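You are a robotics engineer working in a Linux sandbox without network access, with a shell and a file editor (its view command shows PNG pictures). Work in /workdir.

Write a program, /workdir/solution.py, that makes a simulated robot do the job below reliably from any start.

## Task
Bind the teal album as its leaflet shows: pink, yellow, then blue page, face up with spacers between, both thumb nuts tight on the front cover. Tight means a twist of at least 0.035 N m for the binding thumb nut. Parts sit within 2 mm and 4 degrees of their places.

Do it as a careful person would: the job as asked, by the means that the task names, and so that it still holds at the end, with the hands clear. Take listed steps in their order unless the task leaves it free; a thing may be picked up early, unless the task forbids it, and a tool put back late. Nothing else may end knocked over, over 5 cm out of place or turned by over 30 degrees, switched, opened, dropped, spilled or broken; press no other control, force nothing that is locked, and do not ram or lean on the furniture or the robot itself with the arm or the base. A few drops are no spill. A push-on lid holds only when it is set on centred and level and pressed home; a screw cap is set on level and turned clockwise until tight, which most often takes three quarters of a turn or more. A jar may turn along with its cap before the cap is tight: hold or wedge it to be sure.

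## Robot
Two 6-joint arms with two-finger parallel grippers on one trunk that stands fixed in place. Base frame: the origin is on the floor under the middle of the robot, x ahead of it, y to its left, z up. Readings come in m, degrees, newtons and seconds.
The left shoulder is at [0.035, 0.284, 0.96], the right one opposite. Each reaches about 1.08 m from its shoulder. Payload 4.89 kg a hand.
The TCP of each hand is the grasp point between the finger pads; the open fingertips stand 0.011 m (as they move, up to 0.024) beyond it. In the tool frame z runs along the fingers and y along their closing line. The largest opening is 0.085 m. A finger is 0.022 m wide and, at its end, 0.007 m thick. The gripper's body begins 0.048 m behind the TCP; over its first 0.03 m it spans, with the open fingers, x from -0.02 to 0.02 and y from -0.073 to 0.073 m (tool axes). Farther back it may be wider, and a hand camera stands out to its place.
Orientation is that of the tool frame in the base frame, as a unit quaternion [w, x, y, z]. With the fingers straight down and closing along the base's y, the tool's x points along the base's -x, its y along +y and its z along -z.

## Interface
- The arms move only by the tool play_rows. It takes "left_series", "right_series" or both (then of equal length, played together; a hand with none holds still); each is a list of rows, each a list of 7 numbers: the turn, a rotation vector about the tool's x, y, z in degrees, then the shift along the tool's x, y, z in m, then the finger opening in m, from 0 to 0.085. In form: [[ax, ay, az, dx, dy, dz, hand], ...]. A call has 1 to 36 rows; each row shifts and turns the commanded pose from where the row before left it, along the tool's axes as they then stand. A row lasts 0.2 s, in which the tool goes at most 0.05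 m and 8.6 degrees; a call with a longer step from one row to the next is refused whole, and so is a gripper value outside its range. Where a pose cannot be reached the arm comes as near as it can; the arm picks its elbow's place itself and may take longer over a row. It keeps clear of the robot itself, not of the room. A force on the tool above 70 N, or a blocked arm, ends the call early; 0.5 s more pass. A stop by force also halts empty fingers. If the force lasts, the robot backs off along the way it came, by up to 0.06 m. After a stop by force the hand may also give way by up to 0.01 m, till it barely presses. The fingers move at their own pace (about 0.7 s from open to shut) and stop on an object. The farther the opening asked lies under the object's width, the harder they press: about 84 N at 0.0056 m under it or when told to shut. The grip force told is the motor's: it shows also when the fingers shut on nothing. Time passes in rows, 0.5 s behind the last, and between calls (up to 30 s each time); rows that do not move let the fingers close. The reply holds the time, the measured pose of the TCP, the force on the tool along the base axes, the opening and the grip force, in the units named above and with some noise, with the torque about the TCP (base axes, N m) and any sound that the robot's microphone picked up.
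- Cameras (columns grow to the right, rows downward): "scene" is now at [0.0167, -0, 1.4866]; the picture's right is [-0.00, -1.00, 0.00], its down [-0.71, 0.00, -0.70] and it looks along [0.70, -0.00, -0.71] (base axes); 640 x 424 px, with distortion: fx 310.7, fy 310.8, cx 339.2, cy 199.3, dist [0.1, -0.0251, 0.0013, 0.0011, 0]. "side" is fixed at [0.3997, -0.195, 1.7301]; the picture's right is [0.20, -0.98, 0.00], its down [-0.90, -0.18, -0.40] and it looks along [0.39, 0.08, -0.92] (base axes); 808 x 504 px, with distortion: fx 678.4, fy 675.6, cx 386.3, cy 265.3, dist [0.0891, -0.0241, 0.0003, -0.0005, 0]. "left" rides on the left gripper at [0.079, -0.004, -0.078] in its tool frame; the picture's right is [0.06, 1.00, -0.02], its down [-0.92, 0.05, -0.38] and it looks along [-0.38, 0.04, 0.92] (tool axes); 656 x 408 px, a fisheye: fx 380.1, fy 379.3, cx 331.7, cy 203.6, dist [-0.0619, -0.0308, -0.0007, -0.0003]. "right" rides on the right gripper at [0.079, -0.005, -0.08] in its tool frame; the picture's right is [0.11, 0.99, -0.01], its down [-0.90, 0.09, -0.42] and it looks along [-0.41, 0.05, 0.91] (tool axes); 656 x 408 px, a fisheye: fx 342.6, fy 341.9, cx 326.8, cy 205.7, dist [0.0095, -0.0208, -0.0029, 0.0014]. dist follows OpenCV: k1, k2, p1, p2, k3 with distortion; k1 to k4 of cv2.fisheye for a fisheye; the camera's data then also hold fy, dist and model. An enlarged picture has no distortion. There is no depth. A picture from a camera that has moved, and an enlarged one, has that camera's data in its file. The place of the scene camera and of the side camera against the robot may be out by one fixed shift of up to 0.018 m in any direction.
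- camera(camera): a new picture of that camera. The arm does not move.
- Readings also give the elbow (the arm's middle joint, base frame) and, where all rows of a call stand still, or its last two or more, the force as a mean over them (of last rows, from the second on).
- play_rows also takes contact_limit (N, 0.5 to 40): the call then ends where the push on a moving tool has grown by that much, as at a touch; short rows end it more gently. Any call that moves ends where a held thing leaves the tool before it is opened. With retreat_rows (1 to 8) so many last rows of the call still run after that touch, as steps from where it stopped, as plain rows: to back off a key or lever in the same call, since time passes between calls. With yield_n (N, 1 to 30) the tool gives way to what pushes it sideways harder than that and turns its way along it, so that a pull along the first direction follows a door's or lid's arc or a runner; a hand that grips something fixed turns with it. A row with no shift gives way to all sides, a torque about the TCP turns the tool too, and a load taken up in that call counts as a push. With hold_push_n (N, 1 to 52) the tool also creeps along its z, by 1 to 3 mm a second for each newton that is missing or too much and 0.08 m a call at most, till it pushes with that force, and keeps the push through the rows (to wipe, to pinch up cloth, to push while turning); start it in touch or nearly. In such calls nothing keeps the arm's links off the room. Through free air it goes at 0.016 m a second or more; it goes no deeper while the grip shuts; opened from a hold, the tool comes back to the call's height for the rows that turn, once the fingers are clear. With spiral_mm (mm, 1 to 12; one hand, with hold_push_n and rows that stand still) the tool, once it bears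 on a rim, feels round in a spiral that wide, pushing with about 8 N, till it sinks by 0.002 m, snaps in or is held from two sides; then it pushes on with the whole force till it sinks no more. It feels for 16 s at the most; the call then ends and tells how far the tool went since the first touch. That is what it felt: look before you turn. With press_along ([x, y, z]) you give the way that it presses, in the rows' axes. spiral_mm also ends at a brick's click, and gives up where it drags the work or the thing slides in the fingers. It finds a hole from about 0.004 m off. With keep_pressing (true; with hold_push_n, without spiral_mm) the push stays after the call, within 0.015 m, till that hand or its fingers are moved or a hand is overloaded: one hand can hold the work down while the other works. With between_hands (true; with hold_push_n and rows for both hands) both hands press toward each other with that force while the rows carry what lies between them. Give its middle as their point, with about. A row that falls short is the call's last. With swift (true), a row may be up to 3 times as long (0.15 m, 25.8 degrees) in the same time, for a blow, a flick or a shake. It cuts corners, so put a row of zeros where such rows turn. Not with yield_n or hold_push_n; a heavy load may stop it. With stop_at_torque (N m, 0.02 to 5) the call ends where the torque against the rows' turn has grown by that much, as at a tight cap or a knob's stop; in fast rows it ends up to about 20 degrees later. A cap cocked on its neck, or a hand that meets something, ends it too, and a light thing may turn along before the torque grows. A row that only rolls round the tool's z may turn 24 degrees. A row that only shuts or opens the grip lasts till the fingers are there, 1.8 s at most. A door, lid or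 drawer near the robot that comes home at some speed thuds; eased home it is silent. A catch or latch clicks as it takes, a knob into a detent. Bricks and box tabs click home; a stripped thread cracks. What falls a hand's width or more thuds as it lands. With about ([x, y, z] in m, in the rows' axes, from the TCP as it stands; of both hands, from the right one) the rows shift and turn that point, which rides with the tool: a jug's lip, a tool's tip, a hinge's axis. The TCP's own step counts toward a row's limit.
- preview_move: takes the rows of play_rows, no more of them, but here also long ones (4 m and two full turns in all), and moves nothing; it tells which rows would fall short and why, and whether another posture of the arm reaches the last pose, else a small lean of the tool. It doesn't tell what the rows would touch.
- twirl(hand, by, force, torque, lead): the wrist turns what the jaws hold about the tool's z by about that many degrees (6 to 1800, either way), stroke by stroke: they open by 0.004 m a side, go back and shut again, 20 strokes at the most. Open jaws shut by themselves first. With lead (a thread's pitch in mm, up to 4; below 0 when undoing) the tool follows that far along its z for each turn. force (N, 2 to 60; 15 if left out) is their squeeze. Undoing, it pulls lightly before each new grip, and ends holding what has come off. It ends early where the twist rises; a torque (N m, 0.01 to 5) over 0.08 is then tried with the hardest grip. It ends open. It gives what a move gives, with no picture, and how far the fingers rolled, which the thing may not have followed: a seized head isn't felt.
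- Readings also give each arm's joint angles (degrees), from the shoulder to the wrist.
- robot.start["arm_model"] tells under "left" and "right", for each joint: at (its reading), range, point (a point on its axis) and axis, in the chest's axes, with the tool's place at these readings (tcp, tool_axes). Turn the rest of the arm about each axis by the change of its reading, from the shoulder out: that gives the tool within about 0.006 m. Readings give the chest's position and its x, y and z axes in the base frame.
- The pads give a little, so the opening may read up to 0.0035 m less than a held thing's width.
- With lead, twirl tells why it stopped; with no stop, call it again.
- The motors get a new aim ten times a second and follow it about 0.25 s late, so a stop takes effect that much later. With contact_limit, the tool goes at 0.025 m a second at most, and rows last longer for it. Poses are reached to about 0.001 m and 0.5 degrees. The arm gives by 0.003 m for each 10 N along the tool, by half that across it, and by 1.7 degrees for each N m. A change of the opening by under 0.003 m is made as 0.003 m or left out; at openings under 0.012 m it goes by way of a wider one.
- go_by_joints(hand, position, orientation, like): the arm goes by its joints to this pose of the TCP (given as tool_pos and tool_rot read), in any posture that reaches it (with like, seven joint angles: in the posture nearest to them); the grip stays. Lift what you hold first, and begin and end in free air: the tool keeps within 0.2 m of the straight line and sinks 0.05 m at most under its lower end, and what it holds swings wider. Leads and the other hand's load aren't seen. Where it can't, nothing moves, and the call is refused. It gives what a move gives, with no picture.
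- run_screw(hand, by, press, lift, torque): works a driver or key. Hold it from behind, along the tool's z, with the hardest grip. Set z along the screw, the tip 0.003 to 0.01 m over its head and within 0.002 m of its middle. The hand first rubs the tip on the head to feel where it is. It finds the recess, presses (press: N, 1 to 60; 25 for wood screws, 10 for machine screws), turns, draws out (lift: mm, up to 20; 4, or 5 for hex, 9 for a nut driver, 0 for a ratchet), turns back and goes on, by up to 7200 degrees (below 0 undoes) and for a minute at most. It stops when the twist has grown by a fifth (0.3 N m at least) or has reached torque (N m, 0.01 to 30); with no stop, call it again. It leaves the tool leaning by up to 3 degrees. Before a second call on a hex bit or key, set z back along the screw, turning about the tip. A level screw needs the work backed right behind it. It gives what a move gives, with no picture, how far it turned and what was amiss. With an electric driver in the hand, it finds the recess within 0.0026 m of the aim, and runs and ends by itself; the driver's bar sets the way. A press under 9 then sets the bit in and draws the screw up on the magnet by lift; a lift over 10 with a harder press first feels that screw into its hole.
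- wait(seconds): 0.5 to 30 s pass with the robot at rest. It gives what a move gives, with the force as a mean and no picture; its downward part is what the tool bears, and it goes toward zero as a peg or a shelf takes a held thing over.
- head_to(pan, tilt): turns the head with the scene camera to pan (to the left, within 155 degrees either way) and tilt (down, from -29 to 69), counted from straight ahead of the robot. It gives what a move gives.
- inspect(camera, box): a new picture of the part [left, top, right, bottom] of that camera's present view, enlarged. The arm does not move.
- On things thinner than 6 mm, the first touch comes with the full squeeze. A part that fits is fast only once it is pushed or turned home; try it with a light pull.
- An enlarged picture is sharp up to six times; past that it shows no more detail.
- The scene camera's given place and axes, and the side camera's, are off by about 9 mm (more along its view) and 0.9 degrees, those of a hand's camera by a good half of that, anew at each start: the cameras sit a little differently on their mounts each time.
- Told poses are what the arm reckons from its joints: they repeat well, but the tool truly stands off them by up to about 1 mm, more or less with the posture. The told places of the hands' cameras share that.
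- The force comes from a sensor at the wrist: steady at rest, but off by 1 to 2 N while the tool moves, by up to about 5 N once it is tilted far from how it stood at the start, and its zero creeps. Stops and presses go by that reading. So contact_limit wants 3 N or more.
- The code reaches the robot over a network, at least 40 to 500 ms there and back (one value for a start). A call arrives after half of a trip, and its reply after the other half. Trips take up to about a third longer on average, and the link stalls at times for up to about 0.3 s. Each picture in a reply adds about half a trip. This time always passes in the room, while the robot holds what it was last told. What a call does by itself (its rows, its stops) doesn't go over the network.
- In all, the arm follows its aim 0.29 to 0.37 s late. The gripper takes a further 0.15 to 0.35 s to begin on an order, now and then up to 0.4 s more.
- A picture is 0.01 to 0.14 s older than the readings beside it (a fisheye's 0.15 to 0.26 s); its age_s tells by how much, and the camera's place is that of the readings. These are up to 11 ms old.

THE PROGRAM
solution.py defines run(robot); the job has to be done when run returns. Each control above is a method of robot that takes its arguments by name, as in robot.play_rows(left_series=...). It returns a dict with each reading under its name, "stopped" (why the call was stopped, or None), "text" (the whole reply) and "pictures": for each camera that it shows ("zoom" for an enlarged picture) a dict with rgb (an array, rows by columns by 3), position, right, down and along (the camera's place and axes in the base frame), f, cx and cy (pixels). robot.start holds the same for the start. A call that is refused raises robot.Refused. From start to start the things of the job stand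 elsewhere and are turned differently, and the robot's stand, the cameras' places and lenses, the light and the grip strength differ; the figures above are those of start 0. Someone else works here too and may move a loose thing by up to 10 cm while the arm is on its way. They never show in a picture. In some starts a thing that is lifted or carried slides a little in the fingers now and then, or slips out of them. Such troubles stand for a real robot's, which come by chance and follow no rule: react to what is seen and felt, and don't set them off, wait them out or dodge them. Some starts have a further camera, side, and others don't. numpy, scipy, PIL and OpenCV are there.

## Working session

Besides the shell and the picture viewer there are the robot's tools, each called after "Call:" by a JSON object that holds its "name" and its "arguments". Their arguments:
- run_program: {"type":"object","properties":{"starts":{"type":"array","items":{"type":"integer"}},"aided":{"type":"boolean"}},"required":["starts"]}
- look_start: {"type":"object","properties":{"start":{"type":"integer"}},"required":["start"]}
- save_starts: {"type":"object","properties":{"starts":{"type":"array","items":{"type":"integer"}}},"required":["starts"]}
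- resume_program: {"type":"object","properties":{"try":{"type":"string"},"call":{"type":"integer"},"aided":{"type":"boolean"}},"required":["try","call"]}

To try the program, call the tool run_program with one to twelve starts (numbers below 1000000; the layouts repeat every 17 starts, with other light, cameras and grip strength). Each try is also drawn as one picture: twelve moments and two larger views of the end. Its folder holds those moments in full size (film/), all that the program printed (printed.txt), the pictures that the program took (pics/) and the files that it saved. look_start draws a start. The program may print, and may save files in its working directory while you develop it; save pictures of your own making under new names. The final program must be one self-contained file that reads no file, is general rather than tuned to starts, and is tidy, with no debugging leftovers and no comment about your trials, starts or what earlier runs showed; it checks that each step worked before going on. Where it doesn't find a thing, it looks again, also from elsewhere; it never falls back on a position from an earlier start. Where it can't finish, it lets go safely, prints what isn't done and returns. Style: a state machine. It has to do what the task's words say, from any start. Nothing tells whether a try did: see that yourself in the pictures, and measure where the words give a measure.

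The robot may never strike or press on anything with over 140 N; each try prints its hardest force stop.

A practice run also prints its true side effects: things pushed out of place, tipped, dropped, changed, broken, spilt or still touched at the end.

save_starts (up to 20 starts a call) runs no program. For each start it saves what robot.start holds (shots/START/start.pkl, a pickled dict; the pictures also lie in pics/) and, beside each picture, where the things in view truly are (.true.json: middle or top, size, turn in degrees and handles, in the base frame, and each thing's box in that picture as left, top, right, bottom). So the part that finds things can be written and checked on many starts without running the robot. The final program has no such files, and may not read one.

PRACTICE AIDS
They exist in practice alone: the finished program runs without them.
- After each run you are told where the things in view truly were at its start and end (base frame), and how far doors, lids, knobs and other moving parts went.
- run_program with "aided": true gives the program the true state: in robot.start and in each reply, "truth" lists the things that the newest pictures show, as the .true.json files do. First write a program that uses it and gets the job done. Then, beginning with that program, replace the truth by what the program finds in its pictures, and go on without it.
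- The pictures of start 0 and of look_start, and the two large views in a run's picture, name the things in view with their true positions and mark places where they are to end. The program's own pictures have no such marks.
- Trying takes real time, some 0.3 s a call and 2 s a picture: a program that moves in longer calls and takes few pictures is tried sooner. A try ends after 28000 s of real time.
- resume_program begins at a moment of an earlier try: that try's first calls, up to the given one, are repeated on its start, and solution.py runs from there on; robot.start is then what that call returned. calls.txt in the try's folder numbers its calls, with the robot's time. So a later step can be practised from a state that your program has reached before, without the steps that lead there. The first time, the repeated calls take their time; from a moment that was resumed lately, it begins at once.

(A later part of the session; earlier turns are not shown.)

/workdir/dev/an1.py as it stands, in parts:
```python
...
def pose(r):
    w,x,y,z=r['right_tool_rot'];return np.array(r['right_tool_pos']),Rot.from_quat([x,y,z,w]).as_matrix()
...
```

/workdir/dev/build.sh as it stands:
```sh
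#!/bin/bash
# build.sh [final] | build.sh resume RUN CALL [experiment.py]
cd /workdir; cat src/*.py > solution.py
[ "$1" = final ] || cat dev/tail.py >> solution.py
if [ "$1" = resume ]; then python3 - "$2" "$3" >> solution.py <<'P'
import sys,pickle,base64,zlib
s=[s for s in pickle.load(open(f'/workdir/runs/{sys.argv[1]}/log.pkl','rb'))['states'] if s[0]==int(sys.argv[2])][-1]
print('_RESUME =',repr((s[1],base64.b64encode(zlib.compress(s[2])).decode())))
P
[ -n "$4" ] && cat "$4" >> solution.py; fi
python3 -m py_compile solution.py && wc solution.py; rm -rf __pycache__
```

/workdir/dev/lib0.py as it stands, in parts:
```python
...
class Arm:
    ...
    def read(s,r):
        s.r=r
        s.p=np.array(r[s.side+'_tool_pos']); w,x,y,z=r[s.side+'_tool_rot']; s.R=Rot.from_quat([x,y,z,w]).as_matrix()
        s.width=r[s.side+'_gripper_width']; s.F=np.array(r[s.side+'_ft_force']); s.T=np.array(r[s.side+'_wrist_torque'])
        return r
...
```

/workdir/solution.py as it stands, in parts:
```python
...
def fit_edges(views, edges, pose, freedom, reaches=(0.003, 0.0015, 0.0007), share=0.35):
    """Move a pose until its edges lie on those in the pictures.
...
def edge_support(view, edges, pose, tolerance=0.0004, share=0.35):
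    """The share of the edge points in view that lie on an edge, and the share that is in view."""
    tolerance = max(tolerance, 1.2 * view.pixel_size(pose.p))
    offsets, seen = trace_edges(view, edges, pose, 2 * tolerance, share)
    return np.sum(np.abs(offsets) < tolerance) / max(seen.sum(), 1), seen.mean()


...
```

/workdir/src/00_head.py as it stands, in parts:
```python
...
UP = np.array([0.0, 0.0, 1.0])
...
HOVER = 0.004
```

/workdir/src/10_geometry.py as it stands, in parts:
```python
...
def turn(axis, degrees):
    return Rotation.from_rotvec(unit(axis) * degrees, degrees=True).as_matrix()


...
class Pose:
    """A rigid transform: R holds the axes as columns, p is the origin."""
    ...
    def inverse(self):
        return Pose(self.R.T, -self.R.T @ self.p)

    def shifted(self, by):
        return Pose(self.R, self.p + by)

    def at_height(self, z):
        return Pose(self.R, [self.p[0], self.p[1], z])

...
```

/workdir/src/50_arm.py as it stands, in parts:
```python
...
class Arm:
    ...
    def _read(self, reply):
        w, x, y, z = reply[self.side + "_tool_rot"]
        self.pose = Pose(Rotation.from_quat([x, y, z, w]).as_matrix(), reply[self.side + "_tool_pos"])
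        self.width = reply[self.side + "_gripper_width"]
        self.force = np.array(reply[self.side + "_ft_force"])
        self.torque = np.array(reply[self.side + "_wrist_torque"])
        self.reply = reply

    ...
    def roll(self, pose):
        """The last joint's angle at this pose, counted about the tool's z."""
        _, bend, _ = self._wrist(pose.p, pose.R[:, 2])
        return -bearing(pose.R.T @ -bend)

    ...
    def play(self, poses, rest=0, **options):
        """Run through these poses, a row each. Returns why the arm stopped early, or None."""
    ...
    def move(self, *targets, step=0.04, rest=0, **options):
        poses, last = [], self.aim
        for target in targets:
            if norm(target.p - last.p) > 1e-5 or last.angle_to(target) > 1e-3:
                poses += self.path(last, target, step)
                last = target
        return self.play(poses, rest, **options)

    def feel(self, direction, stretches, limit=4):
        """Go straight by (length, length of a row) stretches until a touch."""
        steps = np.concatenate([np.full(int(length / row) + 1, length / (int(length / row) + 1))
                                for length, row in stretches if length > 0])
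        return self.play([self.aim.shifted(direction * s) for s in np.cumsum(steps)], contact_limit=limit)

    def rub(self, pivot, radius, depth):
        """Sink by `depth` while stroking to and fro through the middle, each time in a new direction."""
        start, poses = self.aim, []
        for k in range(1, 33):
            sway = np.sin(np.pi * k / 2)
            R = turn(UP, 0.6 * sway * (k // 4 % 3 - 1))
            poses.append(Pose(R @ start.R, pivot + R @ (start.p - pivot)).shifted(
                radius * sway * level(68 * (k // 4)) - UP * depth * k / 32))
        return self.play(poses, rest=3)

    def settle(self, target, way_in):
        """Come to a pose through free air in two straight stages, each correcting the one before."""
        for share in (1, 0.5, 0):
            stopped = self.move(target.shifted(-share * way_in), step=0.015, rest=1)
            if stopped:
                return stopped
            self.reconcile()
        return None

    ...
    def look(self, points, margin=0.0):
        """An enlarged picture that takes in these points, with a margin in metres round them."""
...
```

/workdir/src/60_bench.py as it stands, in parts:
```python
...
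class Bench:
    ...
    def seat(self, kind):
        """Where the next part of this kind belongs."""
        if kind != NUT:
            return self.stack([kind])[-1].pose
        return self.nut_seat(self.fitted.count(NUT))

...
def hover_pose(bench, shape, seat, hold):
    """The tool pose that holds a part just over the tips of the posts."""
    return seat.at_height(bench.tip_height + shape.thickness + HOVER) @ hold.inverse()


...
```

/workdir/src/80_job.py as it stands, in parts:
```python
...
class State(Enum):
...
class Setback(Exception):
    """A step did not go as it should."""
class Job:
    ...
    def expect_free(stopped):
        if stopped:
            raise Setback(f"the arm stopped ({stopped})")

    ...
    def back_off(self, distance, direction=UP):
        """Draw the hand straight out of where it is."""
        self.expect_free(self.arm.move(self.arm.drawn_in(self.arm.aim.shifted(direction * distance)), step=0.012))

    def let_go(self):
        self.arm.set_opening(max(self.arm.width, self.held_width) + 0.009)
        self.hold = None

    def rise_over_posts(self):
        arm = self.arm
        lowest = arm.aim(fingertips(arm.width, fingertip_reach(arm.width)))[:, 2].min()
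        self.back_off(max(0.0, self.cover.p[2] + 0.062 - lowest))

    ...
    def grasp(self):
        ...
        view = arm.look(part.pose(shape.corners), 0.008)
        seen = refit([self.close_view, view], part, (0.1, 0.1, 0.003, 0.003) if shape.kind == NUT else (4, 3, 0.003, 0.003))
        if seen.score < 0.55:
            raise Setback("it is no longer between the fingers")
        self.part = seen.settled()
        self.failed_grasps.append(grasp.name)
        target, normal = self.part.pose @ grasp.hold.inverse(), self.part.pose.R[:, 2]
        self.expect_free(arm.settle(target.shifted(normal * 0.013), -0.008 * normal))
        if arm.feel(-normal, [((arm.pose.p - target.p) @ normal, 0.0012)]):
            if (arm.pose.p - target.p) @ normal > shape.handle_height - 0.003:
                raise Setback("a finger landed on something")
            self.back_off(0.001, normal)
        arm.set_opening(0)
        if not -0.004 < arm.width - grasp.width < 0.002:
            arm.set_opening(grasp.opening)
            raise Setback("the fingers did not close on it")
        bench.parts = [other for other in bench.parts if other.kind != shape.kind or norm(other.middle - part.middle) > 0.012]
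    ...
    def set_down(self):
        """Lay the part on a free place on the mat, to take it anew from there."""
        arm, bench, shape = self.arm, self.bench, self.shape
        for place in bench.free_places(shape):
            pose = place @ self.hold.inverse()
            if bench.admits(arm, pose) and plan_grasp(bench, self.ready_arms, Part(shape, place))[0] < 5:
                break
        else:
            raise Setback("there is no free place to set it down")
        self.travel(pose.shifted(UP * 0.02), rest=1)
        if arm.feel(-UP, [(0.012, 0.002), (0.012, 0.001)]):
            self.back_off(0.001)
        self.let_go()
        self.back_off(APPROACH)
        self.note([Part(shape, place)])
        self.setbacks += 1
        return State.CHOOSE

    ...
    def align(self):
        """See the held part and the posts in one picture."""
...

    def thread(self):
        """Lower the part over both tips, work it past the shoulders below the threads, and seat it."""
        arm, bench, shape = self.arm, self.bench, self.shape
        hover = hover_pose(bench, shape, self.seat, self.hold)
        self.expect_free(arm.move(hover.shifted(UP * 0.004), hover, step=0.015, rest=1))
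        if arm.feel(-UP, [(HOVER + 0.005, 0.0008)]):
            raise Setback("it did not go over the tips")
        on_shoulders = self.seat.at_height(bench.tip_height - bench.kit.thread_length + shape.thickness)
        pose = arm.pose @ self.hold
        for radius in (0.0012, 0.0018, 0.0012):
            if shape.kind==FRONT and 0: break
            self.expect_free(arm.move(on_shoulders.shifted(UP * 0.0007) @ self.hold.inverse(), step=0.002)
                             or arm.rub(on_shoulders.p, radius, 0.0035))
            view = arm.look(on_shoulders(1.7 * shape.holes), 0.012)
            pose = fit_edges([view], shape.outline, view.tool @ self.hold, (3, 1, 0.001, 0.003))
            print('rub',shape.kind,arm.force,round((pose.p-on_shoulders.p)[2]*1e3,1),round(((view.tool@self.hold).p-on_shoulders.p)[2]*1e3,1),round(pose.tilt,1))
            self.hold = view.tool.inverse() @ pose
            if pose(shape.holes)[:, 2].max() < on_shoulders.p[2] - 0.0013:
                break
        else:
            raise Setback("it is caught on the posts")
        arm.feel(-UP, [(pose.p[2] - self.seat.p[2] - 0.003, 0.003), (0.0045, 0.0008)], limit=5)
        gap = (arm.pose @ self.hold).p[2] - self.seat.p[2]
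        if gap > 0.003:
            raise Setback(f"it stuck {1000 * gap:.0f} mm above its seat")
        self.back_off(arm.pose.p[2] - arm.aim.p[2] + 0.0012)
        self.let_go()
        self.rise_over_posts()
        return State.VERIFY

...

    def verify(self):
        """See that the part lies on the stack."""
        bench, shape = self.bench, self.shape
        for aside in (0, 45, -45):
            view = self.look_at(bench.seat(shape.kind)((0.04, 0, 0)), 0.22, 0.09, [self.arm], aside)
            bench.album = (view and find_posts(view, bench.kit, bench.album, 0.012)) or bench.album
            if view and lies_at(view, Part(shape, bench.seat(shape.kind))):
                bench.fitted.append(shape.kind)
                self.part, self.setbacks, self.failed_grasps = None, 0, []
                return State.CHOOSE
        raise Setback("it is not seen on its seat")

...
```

```bash
cd /workdir && cat > dev/x1.py <<'E'
def _x(job):
    arm,bench,shape=job.arm,job.bench,job.shape
    arm.aim=arm.pose
    def rel(): 
        p=arm.pose@job.hold
        return np.r_[(bench.album.inverse()(p.p)-(0,0,bench.kit.post_height+shape.thickness))*1e3,(p.yaw-job.seat.yaw)].round(1)
    mf=lambda: np.array(arm.reply[arm.side+'_mean force'])
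    def prep(dx,dy,yaw=0):
        a0=bench.album;h0=job.hold
        job.align()
        print('m album',(a0.inverse()(bench.album.p)*1e3).round(1),round(bench.album.yaw-a0.yaw,1),'hold',((job.hold.p-h0.p)*1e3).round(1),Rotation.from_matrix(job.hold.R@h0.R.T).as_rotvec(degrees=True).round(1))
        hover = hover_pose(bench, shape, job.seat@Pose(turn(UP,yaw),np.array([dx,dy,0])*1e-3), job.hold)
        arm.settle(hover,-UP*0.006); arm.play([],rest=4)
        return hover,mf()
    for dx,dy,yaw in [(0,0,0),(.6,0,0),(0,.6,0),(-.6,-.3,.4),(.3,-.6,-.4),(1,0,0),(0,-1,0),(0,0,.8)]:
        hover,f0=prep(dx,dy,yaw);o=[]
        for d in (0,bench.kit.thread_length):
            arm.move(hover.shifted(-UP*(HOVER+d-0.0007)),step=0.004)
            arm.rub(job.seat.p,0.001,0.0035); o+=[rel(),(mf()-f0).round(1)]
        print('x',dx,dy,yaw,*o)
        job.rise_over_posts()
    hover,f0=prep(0,2.2)
    for k in range(10):
        arm.move(hover.shifted(-UP*(HOVER+k*0.0011)),rest=4); print('p',rel(),(mf()-f0).round(1),arm.torque)
    job.rise_over_posts();prep(0,0)
_EXPERIMENT=_x
E
dev/build.sh resume 009_start19 93 dev/x1.py
```

```text
  1729   9664 123671 solution.py
```

Call:
{"name": "resume_program", "arguments": {"try": "009_start19", "call": 93}}

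```text
start 19: the program ran to its end; ended at 446 s after 121 calls; force stops 0; side effects: al pink is still touched; picture: runs/013_start19/film.png
truly, at the start (base frame, m): spacer strip middle [0.381, 0.309, 0.753], turned -128.0 degrees; pink album page middle [0.832, 0.047, 0.756], turned -37.0 degrees; spacer strip middle [0.436, 0.42, 0.75], turned -87.0 degrees; yellow album page middle [0.485, 0.179, 0.756], turned -40.0 degrees; spacer strip middle [0.824, -0.173, 0.755], turned -125.0 degrees; blue album page middle [0.562, 0.272, 0.756], turned -43.0 degrees; spacer strip middle [0.876, -0.158, 0.753], turned -125.0 degrees; album front cover middle [0.743, -0.04, 0.757], turned 139.0 degrees; binding thumb nut middle [0.561, 0.056, 0.757], turned -69.0 degrees; binding thumb nut middle [0.607, 0.005, 0.757], turned 86.0 degrees; album leaflet middle [0.853, 0.327, 0.879], turned -42.0 degrees; album parts board middle [0.659, 0.113, 0.749], turned -40.0 degrees; album back cover middle [0.675, 0.129, 0.776], turned -40.0 degrees; phrase stamp leaflet middle [1.077, 0.427, 0.879], turned -40.0 degrees
truly, at the end (base frame, m): spacer strip middle [0.633, 0.16, 0.758], turned -38.0 degrees; pink album page middle [0.671, 0.129, 0.81], turned -38.0 degrees; spacer strip middle [0.505, 0.465, 0.75], turned -86.0 degrees; yellow album page middle [0.485, 0.179, 0.756], turned -40.0 degrees; spacer strip middle [0.824, -0.173, 0.755], turned -125.0 degrees; blue album page middle [0.562, 0.272, 0.756], turned -43.0 degrees; spacer strip middle [0.876, -0.158, 0.753], turned -125.0 degrees; album front cover middle [0.743, -0.04, 0.757], turned 139.0 degrees; binding thumb nut middle [0.561, 0.056, 0.757], turned -69.0 degrees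; binding thumb nut middle [0.607, 0.005, 0.757], turned 86.0 degrees; album back cover middle [0.673, 0.127, 0.776], turned -38.0 degrees; album parts board middle [0.659, 0.113, 0.749], turned -40.0 degrees; album leaflet middle [0.853, 0.327, 0.879], turned -42.0 degrees
```

```bash
cd /workdir && grep -v stopped runs/013_start19/notes.txt
```

```text
   > m album [-0.1 -0.4 -0.1] 0.0 hold [-0. -0.  0.] [ 0.  0. -0.]
   > x 0 0 0 [ 0.2 -0.1 -2.3  0.1] [-0.1  0.1  0.2] [  0.    0.1 -11.9   0.1] [ 0.2  0.1 -0.2]
   > m album [ 0.2 -0.1  0.2] 0.1 hold [0. 0. 0.] [-0.1 -0.   0. ]
   > x 0.6 0 0 [ 0.5  0.  -3.1  0.1] [ 0.3  0.3 -0.4] [  0.7   0.1 -11.5   0.2] [0.2 0.5 0. ]
   > m album [0.3 0.2 0. ] 0.1 hold [-0.   0.1  0. ] [-0.1 -0.   0. ]
   > x 0 0.6 0 [ 0.6  0.6 -2.8  0.1] [ 0.2  0.1 -0.2] [  0.4   0.5 -10.9   0.1] [ 0.2  0.1 -0.3]
   > m album [-0.2  0.6  0. ] -0.0 hold [0. 0. 0.] [-0.1 -0.   0.1]
   > x -0.6 -0.3 0.4 [-0.6 -0.6 -3.3  0.4] [ 0.2 -0.  -0.2] [ -0.6  -0.7 -10.8   0.5] [ 0.3  0.  -0.2]
   > m album [-0.8 -0.8  0.1] 0.4 hold [0. 0. 0.] [-0.1  0.   0. ]
   > x 0.3 -0.6 -0.4 [ 0.3 -0.8 -3.1 -0.3] [-0.   0.3 -0.3] [  0.6  -0.6 -11.4  -0.3] [ 0.  -0.3 -0.4]
   > m album [ 0.6 -1.  -0.2] -0.3 hold [-0.1  0.  -0.1] [-0.2  0.   0. ]
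   > x 1 0 0 [ 1.1 -0.1 -3.2  0.1] [0.2 0.4 0.3] [  0.8  -0.1 -11.4   0.1] [-0.1  0.4 -0.2]
   > m album [ 0.8 -0.3  0.4] 0.1 hold [0.  0.  0.1] [-0.1 -0.   0.1]
   > x 0 -1 0 [-0.2 -0.7 -2.5 -0. ] [ 0.  -0.2 -0.4] [ -0.3  -0.9 -10.5   0.1] [-0.2 -0.4  0.1]
   > m album [-0.2 -1.3 -0.5] 0.1 hold [ 0.  0. -0.] [-0.1 -0.   0. ]
   > x 0 0 0.8 [-0.1 -1.3 -2.2  1.3] [ 0.7 -0.1 -0.2] [ -0.5  -1.3 -10.8   1.3] [ 0.1  0.6 -0.4]
   > m album [-1.  -1.1  0.2] 1.0 hold [0.  0.1 0.1] [-0.1  0.   0.1]
   > p [-0.3  2.1 -0.1  0.1] [0.4 0.3 0.2] [-0.05  0.    0.03]
   > p [-0.3  2.  -1.3  0.1] [0.3 0.1 0.3] [ 0.   -0.01  0.02]
   > p [-0.3  2.1 -2.1  0.1] [0.2 0.  0.3] [ 0.04 -0.04  0.01]
   > p [-0.2  2.  -3.1  0.1] [0.4 0.2 0.4] [-0.01 -0.02  0.02]
   > p [-0.3  2.1 -4.1  0.1] [0.3 0.1 0.8] [-0.02 -0.01  0.01]
   > p [-0.4  2.1 -5.   0.1] [0.4 0.1 0.8] [0.01 0.   0.02]
   > p [-0.3  2.3 -5.9  0.1] [ 0.6 -0.1  0.8] [0.03 0.01 0.03]
   > p [-0.3  2.3 -7.5  0.1] [0.1 0.2 0.6] [-0.02 -0.06  0.02]
   > p [-0.3  2.1 -8.6  0.1] [0.3 0.1 0.8] [-0.01 -0.02  0.01]
   > p [-0.2  2.  -9.2  0.1] [0.3 0.1 0.8] [ 0.   -0.01  0.02]
   > m album [ 0.1 -0.  -0.2] 0.0 hold [ 0.1  0.1 -0.3] [-0.   0.2  0. ]
```

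```bash
cd /workdir && cat src/20_view.py src/25_fit.py src/30_detect.py
```

```text
# ---------------------------------------------------------------- pictures

class View:
    """A picture with its camera. A hand camera's view also knows its arm."""

    def __init__(self, picture, arm=None):
        self.rgb = np.asarray(picture["rgb"], np.float32)
        axes = np.column_stack([picture["right"], picture["down"], picture["along"]])
        self.told = Pose(Rotation.from_matrix(axes).as_matrix(), picture["position"])
        self.focal = np.array([picture["f"], picture.get("fy", picture["f"])], float)
        self.centre = np.array([picture["cx"], picture["cy"]], float)
        self.model = picture.get("model")
        self.dist = picture.get("dist")
        self.size = np.array(self.rgb.shape[1::-1])
        self.clear = np.ones(self.rgb.shape[:2], np.uint8)
        self.pose = self.told
        self.tool = None
        self.cast = np.ones(3)
        if arm is not None:
            self.recalibrated(arm)
            self._mask_fingers(arm.width)

    def recalibrated(self, arm):
        self.pose = self.told @ arm.camera_error
        self.tool = self.told @ arm.camera_told.inverse()
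        self.cast = arm.colour_cast
        return self

    def _mask_fingers(self, width):
        for corners in finger_hulls(width):
            outline = cv2.convexHull(np.clip(self.project(self.tool(corners)), -2e4, 2e4).astype(np.int32))
            cv2.fillConvexPoly(self.clear, outline, 0)

    def without_thin_lines(self):
        view = copy.copy(self)
        view.rgb = cv2.morphologyEx(self.rgb, cv2.MORPH_OPEN, np.ones((5, 5), np.uint8))
        return view

    def pixels(self, local):
        """Pixels of points that are given in the camera's own axes."""
        xy = local[..., :2] / np.maximum(local[..., 2:], 1e-4)
        r = np.maximum(norm(xy), 1e-9)[..., None]
        if self.model == "fisheye":
            a = np.arctan(r)
            xy = xy / r * a * (1 + sum(k * a ** (2 * i + 2) for i, k in enumerate(self.dist)))
        elif self.dist is not None:
            r2 = np.minimum(r * r, 2.5)
            xy = xy * (1 + self.dist[0] * r2 + self.dist[1] * r2 * r2)
        return xy * self.focal + self.centre

    def project(self, points):
        return self.pixels((np.asarray(points, float) - self.pose.p) @ self.pose.R)

    def rays(self, pixels):
        """Directions in the base frame, for any picture but a whole fisheye's."""
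        seen = (np.asarray(pixels, float) - self.centre) / self.focal
        xy = seen
        if self.dist is not None:
            for _ in range(8):
                r2 = norm(xy)[..., None] ** 2
                xy = seen / (1 + self.dist[0] * r2 + self.dist[1] * r2 * r2)
        return unit(np.concatenate([xy, np.ones_like(xy[..., :1])], -1)) @ self.pose.R.T

    def on_level(self, pixels, z):
        rays = self.rays(pixels)
        return self.pose.p + rays * (z - self.pose.p[2]) / rays[..., 2:]

    def sample(self, points):
        """Colours at a 2-D array of points, and whether each point is in clear view."""
        px = self.project(points).astype(np.float32)
        colours = cv2.remap(self.rgb, px, None, cv2.INTER_LINEAR, borderMode=cv2.BORDER_REPLICATE)
        return colours, cv2.remap(self.clear, px, None, cv2.INTER_NEAREST) > 0

    def pixel_size(self, point):
        return norm(np.asarray(point) - self.pose.p) / self.focal[0]


class Plan:
    """A view redrawn as seen straight onto the x-y plane of a frame."""

    def __init__(self, view, frame, half_size, step):
        self.view, self.frame, self.step = view, frame, step
        self.half = np.round(np.broadcast_to(half_size, 2) / step).astype(int)
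        grid = np.stack(np.meshgrid(*(np.arange(2 * n + 1) for n in self.half)), -1)
        self.rgb, self.clear = view.sample(self.points(grid))

    def points(self, pixels):
        xy = (np.asarray(pixels, float) - self.half) * self.step
        return self.frame(np.concatenate([xy, np.zeros_like(xy[..., :1])], -1))

    def pixels(self, points):
        return self.frame.inverse()(points)[..., :2] / self.step + self.half


# ---------------------------------------------------------------- fitting outlines to pictures

class Edges:
    """Points along the rim of a face, each with the direction that leaves the face."""

    def __init__(self, points, normals):
        self.points, self.normals = np.array(points, float), np.array(normals, float)

    @staticmethod
    def circle(centre, radius, count=32, hole=False):
        spokes = np.array([level(360 * k / count) for k in range(count)])
        return Edges(centre + radius * spokes, -spokes if hole else spokes)

    @staticmethod
    def polygon(corners, spacing=0.002):
        """Corners go anticlockwise."""
        points, normals = [], []
        for a, b in zip(corners, np.roll(corners, -1, 0)):
            for t in np.linspace(0, 1, int(norm(b - a) / spacing) + 2)[1:-1]:
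                points.append(a + t * (b - a))
                normals.append(unit(np.cross(b - a, UP)))
        return Edges(points, normals)

    @staticmethod
    def rectangle(x_low, x_high, width, z=0.0, spacing=0.002):
        y = width / 2
        return Edges.polygon(np.array([(x_low, -y, z), (x_high, -y, z), (x_high, y, z), (x_low, y, z)]), spacing)

    def __add__(self, other):
        return Edges(np.vstack([self.points, other.points]), np.vstack([self.normals, other.normals]))


def trace_edges(view, edges, pose, reach, share=0.35):
    """Walk off the face at each edge point and find the first clear change of colour.

    Returns how far along its normal each change lies (nan for none), and which points are in view."""
    points, normals = pose(edges.points), edges.normals @ pose.R.T
    pixel = view.pixel_size(points.mean(0))
    reach = max(reach, 2.5 * pixel) + 2 * pixel
    offsets = np.arange(-reach, reach, pixel / 2)
    walk = points[:, None] + offsets[:, None] * normals[:, None]
    aside = np.cross(normals, pose.R[:, 2])[:, None] * pixel
    samples = [view.sample(walk + k * aside) for k in (-1, 0, 1)]
    colours = np.sqrt(np.mean([c for c, _ in samples], 0) + 8)
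    seen = samples[1][1].all(1)
    slope = norm(ndimage.gaussian_filter1d(colours, 1.5, axis=1, order=1, mode="nearest"))
    least = np.maximum(share * slope.max(1, keepdims=True), max(0.05, 4 * np.percentile(slope, 30)))
    peaks = (slope[:, 1:-1] >= slope[:, :-2]) & (slope[:, 1:-1] > slope[:, 2:]) & (slope[:, 1:-1] > least)
    peaks[:, :2] = peaks[:, -2:] = False
    rows, first = np.arange(len(points)), peaks.argmax(1) + 1
    before, top, after = (slope[rows, first + k] for k in (-1, 0, 1))
    exact = offsets[first] + pixel / 4 * (after - before) / np.maximum(2 * top - before - after, 1e-6)
    return np.where(peaks.any(1) & seen, exact, np.nan), seen


def fit_edges(views, edges, pose, freedom, reaches=(0.003, 0.0015, 0.0007), share=0.35):
    """Move a pose until its edges lie on those in the pictures.

    freedom: how far the pose is expected to be off, as (tilt, turn in degrees; sideways, height in m)."""
    tilt, spin, side, height = freedom
    spread = np.array([*np.radians([tilt, tilt, spin]), side, side, height])
    middle = pose(edges.points.mean(0))

    def moved(x):
        R = Rotation.from_rotvec(x[:3] * spread[:3]).as_matrix()
        return Pose(R @ pose.R, middle + R @ (pose.p - middle) + x[3:] * spread[3:])

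    x = np.zeros(6)
    for reach in reaches:
        now, marks = moved(x), []
        for view in views:
            offsets, _ = trace_edges(view, edges, now, reach, share)
            hit = np.isfinite(offsets)
            points, normals = edges.points[hit], edges.normals[hit]
            along = view.project(now(points + 1e-4 * np.cross(normals, UP))) - view.project(now(points))
            marks.append((view, points, view.project(now(points + offsets[hit, None] * normals)),
                          unit(along)[:, ::-1] * (1, -1)))

        def gaps(x):
            at = moved(x)
            return np.concatenate([((v.project(at(p)) - px) * n).sum(1) for v, p, px, n in marks])

        for _ in range(6):
            gap = gaps(x)
            if len(gap) < 8:
                return moved(x)
            slopes = np.column_stack([(gaps(x + 1e-3 * e) - gap) / 1e-3 for e in np.eye(6)])
            width = max(1.0, 2.5 * np.median(np.abs(gap)))
            weighted = slopes.T / (1 + (gap / width) ** 2) ** 2 / (2 * width) ** 2
            x = x - np.linalg.solve(weighted @ slopes + np.eye(6), weighted @ gap + x)
    return moved(x)


def edge_support(view, edges, pose, tolerance=0.0004, share=0.35):
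    """The share of the edge points in view that lie on an edge, and the share that is in view."""
    tolerance = max(tolerance, 1.2 * view.pixel_size(pose.p))
    offsets, seen = trace_edges(view, edges, pose, 2 * tolerance, share)
    return np.sum(np.abs(offsets) < tolerance) / max(seen.sum(), 1), seen.mean()


def fit_rectangle(views, frame, size, reaches, share=0.35):
    """Adjust the middle, turn and size of a level rectangle at a known height to the pictures."""
    for reach in reaches:
        edges = Edges.rectangle(-size[0] / 2, size[0] / 2, size[1], spacing=size[0] / 100)
        sides = edges.normals @ np.array([level(a) for a in (0, 90, 180, 270)]).T > 0.9
        effects = np.tile(np.column_stack([sides, np.cross(edges.points, edges.normals)[:, 2]]), (len(views), 1))
        offsets = np.concatenate([trace_edges(view, edges, frame, reach, share)[0] for view in views])
        hit = np.isfinite(offsets)
        x = least_squares(lambda x: np.r_[effects[hit] @ x - offsets[hit], 0.01 * x] / (0.2 * reach),
                          np.zeros(5), loss="cauchy").x
        frame = frame @ Pose(turn(UP, np.degrees(x[4])), [*(x[:2] - x[2:4]) / 2, 0])
        size = size + x[:2] + x[2:4]
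    return frame, size


# ---------------------------------------------------------------- finding parts

def edge_field(plan):
    """Strength (0 to 1) and doubled direction of the colour edges in a plan, thin light lines left out."""
    size = 2 * int(0.0014 / plan.step) + 1
    colours = cv2.morphologyEx(plan.rgb, cv2.MORPH_OPEN, np.ones((size, size), np.uint8))
    colours = cv2.GaussianBlur(np.sqrt(colours + 8), (0, 0), 0.7)
    dx, dy = (cv2.Sobel(colours, cv2.CV_32F, *order) / 8 for order in ((1, 0), (0, 1)))
    doubled = np.dstack([(dx * dx - dy * dy).sum(-1), (2 * dx * dy).sum(-1)])
    power = np.maximum(norm(doubled), 1e-9)
    strength = np.clip((np.sqrt(power) - 0.12) / 0.25, 0, 1) * ndimage.binary_erosion(plan.clear, iterations=3)
    return (doubled * (strength / power)[..., None]).astype(np.float32)


def find_rectangles(plan, sizes, least):
    """Rectangles of these (length, width) sizes in a plan, as (score, size, level frame), best first."""
    field = edge_field(plan)
    side = int(2 * norm(plan.half)) + 1
    found = []
    for angle in np.arange(0, 90, 2.5):
        warp = cv2.getRotationMatrix2D(plan.half.astype(float).tolist(), angle, 1)
        warp[:, 2] += side // 2 - plan.half
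        along = cv2.warpAffine(field @ level(2 * angle)[:2].astype(np.float32), warp, (side, side))
        upright = cv2.dilate(np.maximum(along, 0) ** 2, np.ones((1, 3), np.uint8))
        lying = cv2.dilate(np.minimum(along, 0) ** 2, np.ones((3, 1), np.uint8))
        for size, quarter in itertools.product(sizes, (0, 1)):
            a, b = np.round(np.roll(size, quarter) / plan.step / 2).astype(int)
            ends, flanks = cv2.blur(upright, (3, 2 * b + 1)), cv2.blur(lying, (2 * a + 1, 3))
            sides = [np.roll(ends, a, 1), np.roll(ends, -a, 1), np.roll(flanks, b, 0), np.roll(flanks, -b, 0)]
            score = sum(sides) / 4
            if score.max() < least:
                continue
            peaks = np.argwhere((score > least) & (score == cv2.dilate(score, np.ones((15, 15), np.uint8))))
            for row, column in peaks:
                place = plan.points(cv2.invertAffineTransform(warp) @ (column, row, 1))
                found.append((score[row, column], size, Pose(plan.frame.R @ turn(UP, angle + 90 * quarter), place)))
    best = []
    for entry in sorted(found, key=lambda f: -f[0]):
        if all(norm(entry[2].p - other[2].p) > 0.012 for other in best):
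            best.append(entry)
    return best


def face_colour(view, pose):
    """The colour of a part's face between its holes, freed of the camera's colour cast."""
    spots = np.array([[(x, y, 0) for x in (-0.003, 0, 0.003)] for y in np.linspace(-0.04, 0.04, 17)])
    colours, seen = view.sample(pose(spots))
    return np.median(colours[seen], 0) / view.cast if seen.any() else np.zeros(3)


def sheet_kind(colour):
    """Which sheet has this colour. Both covers answer FRONT."""
    hue, saturation, value = colorsys.rgb_to_hsv(*colour)
    for kind, low, high in ((YELLOW, 40, 80), (FRONT, 155, 204), (BLUE, 204, 250)):
        if low <= 360 * hue < high and saturation > 0.25:
            return kind
    return PINK if value > 110 and colour[0] + colour[2] > 1.95 * colour[1] else None


def is_brown(colour):
    red, green, blue = colour
    return red > 1.05 * blue and red > green > 0.9 * blue and green < 170


def part_support(views, shape, pose):
    """How well outline and holes are borne out by the views: 0 to 1."""
    scores = []
    for edges in (shape.outline, sum(shape.rims[1:], shape.rims[0])):
        support, seen = np.array([edge_support(view, edges, pose) for view in views]).T
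        scores.append((support * seen).sum() / max(seen.sum(), 0.3 * len(views)))
    return float(np.sqrt(np.prod(scores)))


def distinct(parts):
    """The best part of each group that lies at one place."""
    kept = []
    for part in sorted(parts, key=lambda p: -p.score):
        if all(part.kind != other.kind or norm((part.middle - other.middle)[:2]) > 0.011 for other in kept):
            kept.append(part)
    return kept


def sheet_outlines(view, kit, around, radius):
    """Kind and pose, either way round, of whatever has a sheet's outline and colour."""
    plan = Plan(view, Pose(None, around), radius, 0.001)
    size = (kit[FRONT].high - kit[FRONT].low + kit[PINK].high - kit[PINK].low) / 2
    for _, _, frame in find_rectangles(plan, [size], 0.55)[:10]:
        for centred in (frame, frame @ HALF_TURN):
            kind = sheet_kind(face_colour(view, centred @ Pose(None, -kit[PINK].middle)))
            if kind:
                shape = kit[kind]
                pose = fit_edges([view], shape.outline, centred @ Pose(None, -shape.middle), (2, 3, 0.003, 0.004))
                if edge_support(view, shape.outline, pose)[0] > 0.5:
                    yield kind, pose


def find_sheets(view, kit, around, radius):
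    """Pages and front covers that lie at about the height of `around`."""
    parts = []
    for kind, pose in sheet_outlines(view, kit, around, radius):
        part = Part(kit[kind], pose, part_support([view], kit[kind], pose))
        if part.score > 0.55 and (kind != FRONT or edge_support(view, part.shape.knob, pose)[0] > 0.4):
            parts.append(part)
    return distinct(parts)


def disc_contrast(plan, radius, hole=False):
    """For each pixel, by how much a disc there is lighter (a hole: darker) than its rim, nearly all round."""
    grey = cv2.GaussianBlur(np.sqrt(plan.rgb.mean(-1) + 8), (0, 0), 1.0)
    pad = int(radius / plan.step) + 5
    padded = cv2.copyMakeBorder(grey, pad, pad, pad, pad, cv2.BORDER_REPLICATE)

    def at(angle, distance):
        x, y = pad + np.round(level(angle)[:2] * distance).astype(int)
        return padded[y:y + grey.shape[0], x:x + grey.shape[1]]

    steps = np.array([at(a, radius / plan.step - 2.5) - at(a, radius / plan.step + 2.5) for a in range(0, 360, 20)])
    return -steps if hole else steps


def best_spots(plan, score, least, count):
    """The places of a score's highest peaks."""
    score = np.where(plan.clear, cv2.GaussianBlur(score, (0, 0), 0.8), 0).astype(np.float32)
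    for _ in range(count):
        _, best, _, pixel = cv2.minMaxLoc(score)
        if best < least:
            return
        near = cv2.getRectSubPix(score, (3, 3), pixel)
        (left, right), (above, below) = near[1, ::2], near[::2, 1]
        nudge = np.array([right - left, below - above]) / (4 * best - 2 * np.array([left + right, above + below]) + 1e-6)
        cv2.circle(score, pixel, 9, 0, -1)
        yield plan.points(pixel + nudge)


def bar_guesses(view, kit, around, radius):
    """Level poses of whatever has about a spacer's outline."""
    plan = Plan(view, Pose(None, around), radius, 0.001)
    sizes = [np.array([94, width]) * kit.mm for width in (14, 18, 22)]
    return [frame @ Pose(turn(UP, 90)) for _, _, frame in find_rectangles(plan, sizes, 0.62)[:25]]


def hole_pair_guesses(view, kit, around, radius):
    """Poses of spacers that would explain two dark spots."""
    plan = Plan(view, Pose(None, around), radius, 0.0007)
    darkness = np.clip(disc_contrast(plan, 0.85 * kit[SPACER].hole_radius, hole=True), -1, 1.5).mean(0)
    guesses = []
    for a, b in itertools.combinations(best_spots(plan, darkness, 0.8, 60), 2):
        excess = norm(b - a) - kit.pitch
        if abs(excess) < 0.25 * kit.pitch:
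            sights = np.array([(hole - view.pose.p) / (hole - view.pose.p)[2] for hole in (a, b)])
            effect = sights @ unit(b - a) * (-1, 1)
            rises = -excess * effect / (effect @ effect + 0.002)
            if np.abs(rises).max() < 0.015:
                a, b = np.array([a, b]) + rises[:, None] * sights
                across = unit(np.cross(b - a, UP))
                guesses.append(Pose(np.column_stack([across, unit(b - a), np.cross(across, unit(b - a))]), (a + b) / 2))
    return guesses


def fit_spacer(view, kit, guess):
    """The spacer at about `guess`; it may lean on something."""
    shape, best = kit[SPACER], None
    for aside, roll in itertools.product((0, -0.004, 0.004), (0, -22, 22)):
        start = guess @ Pose(turn((0, 1, 0), roll), (aside, 0, 0))
        pose = fit_edges([view], shape.edges, start, (8, 3, 0.004, 0.004), (0.003, 0.002, 0.001, 0.0006))
        part = Part(shape, pose, part_support([view], shape, pose))
        if best is None or part.score > best.score + 0.02:
            best = part
        if best.score > 0.9:
            break
    return best


def find_spacers(view, kit, around, radius):
    """Brown bars with two holes. Those with a low score want a closer look."""
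    parts = []
    for guess in hole_pair_guesses(view, kit, around, radius) + bar_guesses(view, kit, around, radius):
        colours, _ = view.sample(guess([[(0, y, 0) for y in np.linspace(-0.018, 0.018, 12)]]))
        plain = np.ptp(colours.mean(-1)) < 0.5 * colours.mean()
        known = any(part.score > 0.9 and norm(part.middle - guess.p) < 0.012 for part in parts)
        if plain and not known and is_brown(face_colour(view, guess)):
            parts.append(fit_spacer(view, kit, guess))
    return distinct(part for part in parts if part.score > 0.5)


def find_nuts(view, kit, around, radius):
    """Upright thumb nuts whose tops are at about the height of `around`."""
    shape = kit[NUT]
    plan = Plan(view, Pose(None, around), radius, 0.0005)
    hole = np.clip(disc_contrast(plan, shape.hole_radius, hole=True), 0, 2).mean(0) / 2
    rim = np.clip(np.abs(disc_contrast(plan, shape.high[0])), 0, 1).mean(0)
    parts = []
    for place in best_spots(plan, hole * rim, 0.35, 12):
        pose = fit_edges([view], shape.edges, Pose(None, place), (0.1, 0.1, 0.002, 0.003), (0.0015, 0.001))
        colours, _ = view.sample(pose([Edges.circle(np.zeros(3), 5 * kit.mm).points]))
        red, green, blue = np.median(colours[0], 0) / view.cast
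        plain = np.ptp(np.percentile(colours.mean(-1), (10, 90))) < 0.3 * colours.mean()
        part = Part(shape, pose, part_support([view], shape, pose))
        if plain and min(red, green) > 0.85 * blue and part.score > 0.75:
            parts.append(part)
    return distinct(parts)


def tip_outline(view, kit, tip):
    """The outline that a post's end shows from this camera, drawn round the tip on the tip's level."""
    rings = np.vstack([Edges.circle(tip - depth * kit.mm * UP, radius * kit.mm).points
                       for depth, radius in ((0, 1.52), (1.5, 2.52), (8.5, 2.52))])
    flat = view.pose.p + (rings - view.pose.p) * (tip - view.pose.p)[2] / (rings - view.pose.p)[:, 2:] - tip
    hull = flat[ConvexHull(flat[:, :2]).vertices]
    loop = np.vstack([hull, hull[:1]])
    length = np.append(0, np.cumsum(norm(np.diff(loop, axis=0))))
    points = np.column_stack([np.interp(np.arange(0, length[-1], 0.0004), length, c) for c in loop.T])
    normals = unit(np.cross(np.roll(points, -1, 0) - np.roll(points, 1, 0), UP))
    free = normals @ level(bearing(view.pose.p - tip)) < 0.3
    return Edges(points[free], normals[free])


def edge_match(plan, edges):
    """For each pixel, how strongly (0 to 1) the colour changes across these edges when drawn round it."""
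    colours = cv2.GaussianBlur(np.sqrt(plan.rgb + 8), (0, 0), 1.2)
    dx, dy = (cv2.Sobel(colours, cv2.CV_32F, *order) / 8 for order in ((1, 0), (0, 1)))
    total = 0
    for (x, y, _), (nx, ny, _) in zip(edges.points / plan.step, edges.normals):
        across, along = norm(dx * nx + dy * ny), norm(dx * ny - dy * nx)
        strength = np.maximum(across - along, 0) / (across + 0.12) * plan.clear
        total = total + cv2.warpAffine(strength, np.array([[1, 0, -x], [0, 1, -y]]), strength.shape[::-1])
    return total / len(edges.points)


def find_tip(view, kit, near, radius):
    """The end of a brass post within `radius` of `near`, at that height, as (score, point) candidates."""
    plan = Plan(view, Pose(None, near), radius + 0.007, 0.00012)
    outline = tip_outline(view, kit, near)
    score = edge_match(plan, outline) + 0.5 * edge_match(plan, Edges.circle(np.zeros(3), kit.tip_radius))
    tips = []
    for place in best_spots(plan, score, 0.68, 3):
        red, green, blue = (view.sample([place + 0.75 * outline.points])[0][0] / view.cast).T
        column, row = np.round(plan.pixels(place)).astype(int)
        if np.mean((red > 1.3 * blue) & (green > 1.15 * blue) & (red > 0.85 * green)) > 0.5:
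            tips.append((score[row, column], place))
    return tips


def find_posts(view, kit, album, radius=0.007):
    """The album's frame as the tips of both posts show it, or None. Their spacing gives their distance."""
    pairs = [(a[0] + b[0], a[1], b[1])
             for a, b in itertools.product(*(find_tip(view, kit, tip, radius) for tip in album(kit.tips)))
             if abs(norm(b[1] - a[1]) - kit.pitch) < 0.0012]
    if not pairs:
        return None
    _, a, b = max(pairs, key=lambda pair: pair[0])
    between = view.pose.p + ((a + b) / 2 - view.pose.p) * kit.pitch / norm(b - a)
    return Pose(turn(UP, bearing(b - a) - 90), between - kit.post_height * UP)


def find_parts(view, kit, kinds, around, radius):
    """Parts of these kinds that rest at about the height of `around`."""
    parts = []
    for finder, group, height in ((find_sheets, {PINK, YELLOW, BLUE, FRONT}, 2.5), (find_spacers, {SPACER}, 6),
                                  (find_nuts, {NUT}, 11)):
        if group & set(kinds):
            parts += finder(view, kit, around + UP * height * kit.mm, radius)
    return [part for part in parts if part.kind in kinds]


def refit(views, part, freedom, reaches=(0.004, 0.002, 0.001, 0.0006)):
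    """A part's pose, adjusted to new pictures. Its score tells how well the last of them bears it out."""
    pose = fit_edges(views, part.shape.edges, part.pose, freedom, reaches)
    return Part(part.shape, pose, part_support(views[-1:], part.shape, pose))


def lies_at(view, part):
    """Whether the picture shows a part of this kind at this pose."""
    pose = fit_edges([view], part.shape.outline, part.pose, (1, 1, 0.001, 0.001), (0.002, 0.001))
    colour = face_colour(view, pose)
    return (norm(pose.p - part.pose.p) < 0.0025 and pose.angle_to(part.pose) < 4
            and edge_support(view, part.shape.outline, pose)[0] > 0.55
            and (is_brown(colour) if part.kind == SPACER else sheet_kind(colour) == part.kind))
```

```bash
cd /workdir && cat > dev/x2.py <<'E'
def _x(job):
    arm,bench,shape=job.arm,job.bench,job.shape
    arm.aim=arm.pose
    def rel(): 
        p=arm.pose@job.hold
        return np.r_[(p.p-job.seat.at_height(bench.tip_height+shape.thickness).p)*1e3,arm.roll(arm.pose),p.tilt].round(1)
    def say(t): print(t,rel(),arm.force,arm.torque,arm.width,arm.reply[arm.side+'_grip_force'],arm.reply['clock'],[l for l in arm.reply['text'].split('\n') if not l.startswith(('left_','right_','chest','head','clock'))])
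    job.align()
    print('x hold',job.hold.p*1e3,job.hold.tilt,'seat below tip',(job.seat.p[2]-shape.thickness-bench.tip_height)*1e3)
    hover = hover_pose(bench, shape, job.seat, job.hold)
    arm.settle(hover,-UP*0.006); say('h')
    arm.feel(-UP,[(0.014,0.0008)],limit=3); say('f')
    arm.look(job.seat.p,0.03)
    for k in range(3):
        arm._read(job.robot.play_rows(**{arm.side+'_series':[[0,0,10,0,0,0,0]]*4+[[0]*7]*2},hold_push_n=3,stop_at_torque=0.06)); say('t')
    arm.look(job.seat.p,0.03)
    arm._read(job.robot.twirl(hand=arm.side,by=360,lead=1.0,torque=0.06)); say('w')
    arm.look(job.seat.p,0.03)
_EXPERIMENT=_x
E
dev/build.sh resume 009_start13 389 dev/x2.py
```

```text
  1722   9659 122909 solution.py
```

Call:
{"name": "resume_program", "arguments": {"try": "009_start13", "call": 389}}

```text
start 13: the program ran to its end; ended at 904 s after 2 calls; force stops 0; side effects: none; picture: runs/014_start13/film.png
truly, at the start (base frame, m): spacer strip middle [0.448, 0.147, 0.746], turned 87.0 degrees; pink album page middle [0.837, -0.206, 0.749], turned -44.0 degrees; spacer strip middle [0.529, 0.218, 0.746], turned -5.0 degrees; yellow album page middle [0.502, -0.025, 0.749], turned -47.0 degrees; spacer strip middle [0.809, -0.434, 0.748], turned 17.0 degrees; blue album page middle [0.59, 0.058, 0.749], turned -50.0 degrees; spacer strip middle [0.963, -0.316, 0.746], turned 84.0 degrees; album front cover middle [0.744, -0.269, 0.75], turned 134.0 degrees; binding thumb nut middle [0.563, -0.152, 0.75], turned -81.0 degrees; binding thumb nut middle [0.622, -0.205, 0.75], turned -139.0 degrees; album parts board middle [0.67, -0.116, 0.741], turned -47.0 degrees; album back cover middle [0.688, -0.101, 0.77], turned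 -47.0 degrees; album leaflet middle [0.888, 0.063, 0.871], turned -46.0 degrees
truly, at the end (base frame, m): spacer strip middle [0.65, -0.065, 0.751], turned 134.0 degrees; pink album page middle [0.686, -0.102, 0.759], turned -46.0 degrees; spacer strip middle [0.656, -0.089, 0.777], turned 135.0 degrees; yellow album page middle [0.498, -0.029, 0.749], turned -47.0 degrees; spacer strip middle [0.649, -0.065, 0.769], turned 135.0 degrees; blue album page middle [0.687, -0.119, 0.767], turned -45.0 degrees; spacer strip middle [0.649, -0.065, 0.761], turned 134.0 degrees; album front cover middle [0.739, -0.274, 0.75], turned 135.0 degrees; binding thumb nut middle [0.562, -0.15, 0.75], turned -82.0 degrees; binding thumb nut middle [0.622, -0.205, 0.75], turned -139.0 degrees; album back cover middle [0.688, -0.104, 0.77], turned -46.0 degrees; album parts board middle [0.67, -0.116, 0.741], turned -47.0 degrees; album leaflet middle [0.888, 0.063, 0.871], turned -46.0 degrees
truly, parts that move: pink pizza box right side turns from 90 (shut) to 0 (open) degrees: -0 at the start, -0 to -0 on the way, -0 at the end; pink pizza box right front ear turns from 90 (shut) to 0 (open) degrees: -0 at the start, -0 to -0 on the way, -0 at the end; pink pizza box right back ear turns from 90 (shut) to 0 (open) degrees: 0 at the start, 0 to 0 on the way, 0 at the end
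Traceback (most recent call last):
  File "solution.py", line 1688, in run
    if _EXPERIMENT: state = _EXPERIMENT(job) or State.END
                            ~~~~~~~~~~~^^^^^
  File "solution.py", line 1711, in _x
    job.align()
    ~~~~~~~~~^^
  File "solution.py", line 1562, in align
    raise Setback("it does not sit in the fingers as it did")
<run_path>.Setback: it does not sit in the fingers as it did
```

```bash
cd /workdir && cat runs/014_start13/notes.txt; cat dev/pics.py; ls runs/014_start13/pics | tail
```

```text
   > Traceback (most recent call last):
  File "solution.py", line 1688, in run
    if _EXPERIMENT: state = _EXPERIMENT(job) or State.END
                            ~~~~~~~~~~~^^^^^
  File "solution.py", line 1711, in _x
    job.align()
    ~~~~~~~~~^^
  File "solution.py", line 1562, in align
    raise Setback("it does not sit in the fingers as it did")
<run_path>.Setback: it does not sit in the fingers as it did

from common import *
r=Run(sys.argv[1]);calls=[]
for a in sys.argv[2:]:
    lo,hi=(a.split('-')*2)[:2];calls+=[c for c in sorted(r.files) if int(lo)<=c<=int(hi)]
ims=[]
for c in calls:
    v=r.view(c);j=v.job;T=[]
    if j.bench:
        T.append(j.bench.album(j.bench.kit.tips))
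        if j.hold and v.tool: T.append(Part(j.shape,v.tool@j.hold))
        elif v.state=='GRASP': T.append(j.part)
    ims.append(annotate(v,*T))
sheet_of(ims,min(4,len(ims)),size=480 if len(ims)>3 else 620)
444_zoom.json
444_zoom.png
446_zoom.json
446_zoom.png
```

```bash
cd /workdir && python3 - <<'E'
f='src/50_arm.py';s=open(f).read()
s=s.replace('''self.force = np.array(reply[self.side + "_ft_force"])''','''self.force = np.array(reply.get(self.side + "_mean force") or reply[self.side + "_ft_force"])''')
open(f,'w').write(s)
f='src/80_job.py';s=open(f).read()
old=s[s.index("    def thread(self"):s.index("    def verify(self")]
new='''    def pushed_up(self):
        """Whether the held part is bent or tipped up out of its place in the fingers."""
        shape = self.shape
        view = self.arm.look((self.arm.pose @ self.hold)(1.7 * shape.holes), 0.012)
        held = view.tool @ self.hold
        seen = fit_edges([view], shape.outline, held, (3, 1, 0.001, 0.003))
        print('rise', ((seen(shape.holes) - held(shape.holes))[:, 2]*1e3).round(1), edge_support(view, shape.outline, seen))
        return ((seen(shape.holes) - held(shape.holes))[:, 2].max() > 0.0015
                or edge_support(view, shape.outline, seen)[0] < 0.5)

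    def work_past(self, ledge, unloaded):
        """Rub the held part on a ledge at this height until its holes slip over it."""
        arm = self.arm
        above = self.seat.at_height(ledge + self.shape.thickness + 0.001)
        for radius in (0.001, 0.0016):
            self.expect_free(arm.move(above @ self.hold.inverse(), step=0.0025, contact_limit=6)
                             or arm.rub(above.p, radius, 0.004))
            print('rub', radius, round(arm.force[2] - unloaded,1))
            if arm.force[2] - unloaded < 2.5 and not self.pushed_up():
                return
        raise Setback("it is caught on the posts")

    def thread(self):
        """Work the part over both tips and past the shoulders below the threads, and seat it."""
        arm, bench, shape = self.arm, self.bench, self.shape
        self.expect_free(arm.settle(hover_pose(bench, shape, self.seat, self.hold), -0.006 * UP))
        unloaded = arm.force[2]
        self.work_past(bench.tip_height, unloaded)
        self.work_past(bench.tip_height - bench.kit.thread_length, unloaded)
        if arm.feel(-UP, [((arm.aim @ self.hold).p[2] - self.seat.p[2] - 0.0005, 0.0022)], limit=5):
            gap = (arm.pose @ self.hold).p[2] - self.seat.p[2]
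            if gap > 0.003:
                raise Setback(f"it stuck {1000 * gap:.0f} mm above its seat")
            self.back_off(0.0012)
        self.let_go()
        self.rise_over_posts()
        return State.VERIFY

    def screw(self):
        return _x(self) or State.END

'''
s=s.replace(old,new);open(f,'w').write(s)
f='src/50_arm.py';s=open(f).read()
old=s[s.index("    def feel(self"):s.index("    def rub(self")]
new='''    def feel(self, direction, length, row, limit=4):
        """Go straight, in rows of about this length, until a touch."""
        steps = np.linspace(0, length, int(abs(length) / row) + 2)[1:]
        return self.play([self.aim.shifted(direction * s) for s in steps], contact_limit=limit)

'''
s=s.replace(old,new).replace("step=0.015, rest=1)","step=0.015, rest=1 if share else 3)");open(f,'w').write(s)
f='src/80_job.py';s=open(f).read()
s=s.replace("[((arm.aim @ self.hold).p[2] - self.seat.p[2] - 0.0005, 0.0022)]","(arm.aim @ self.hold).p[2] - self.seat.p[2] - 0.0005, 0.0022").replace("[((arm.pose.p - target.p) @ normal, 0.0012)]","(arm.pose.p - target.p) @ normal, 0.0012").replace("[(0.012, 0.002), (0.012, 0.001)]","0.021, 0.0012")
open(f,'w').write(s)
s=open('dev/x2.py').read().replace("    arm.aim=arm.pose\n","").replace("    job.align()\n","").replace("[(0.014,0.0008)]","0.014,0.0008").replace("_EXPERIMENT=_x\n","")
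open('dev/x2.py','w').write(s)
E
dev/build.sh; cat dev/x2.py >> solution.py
```

```text
 1709  9648 81777 solution.py
```

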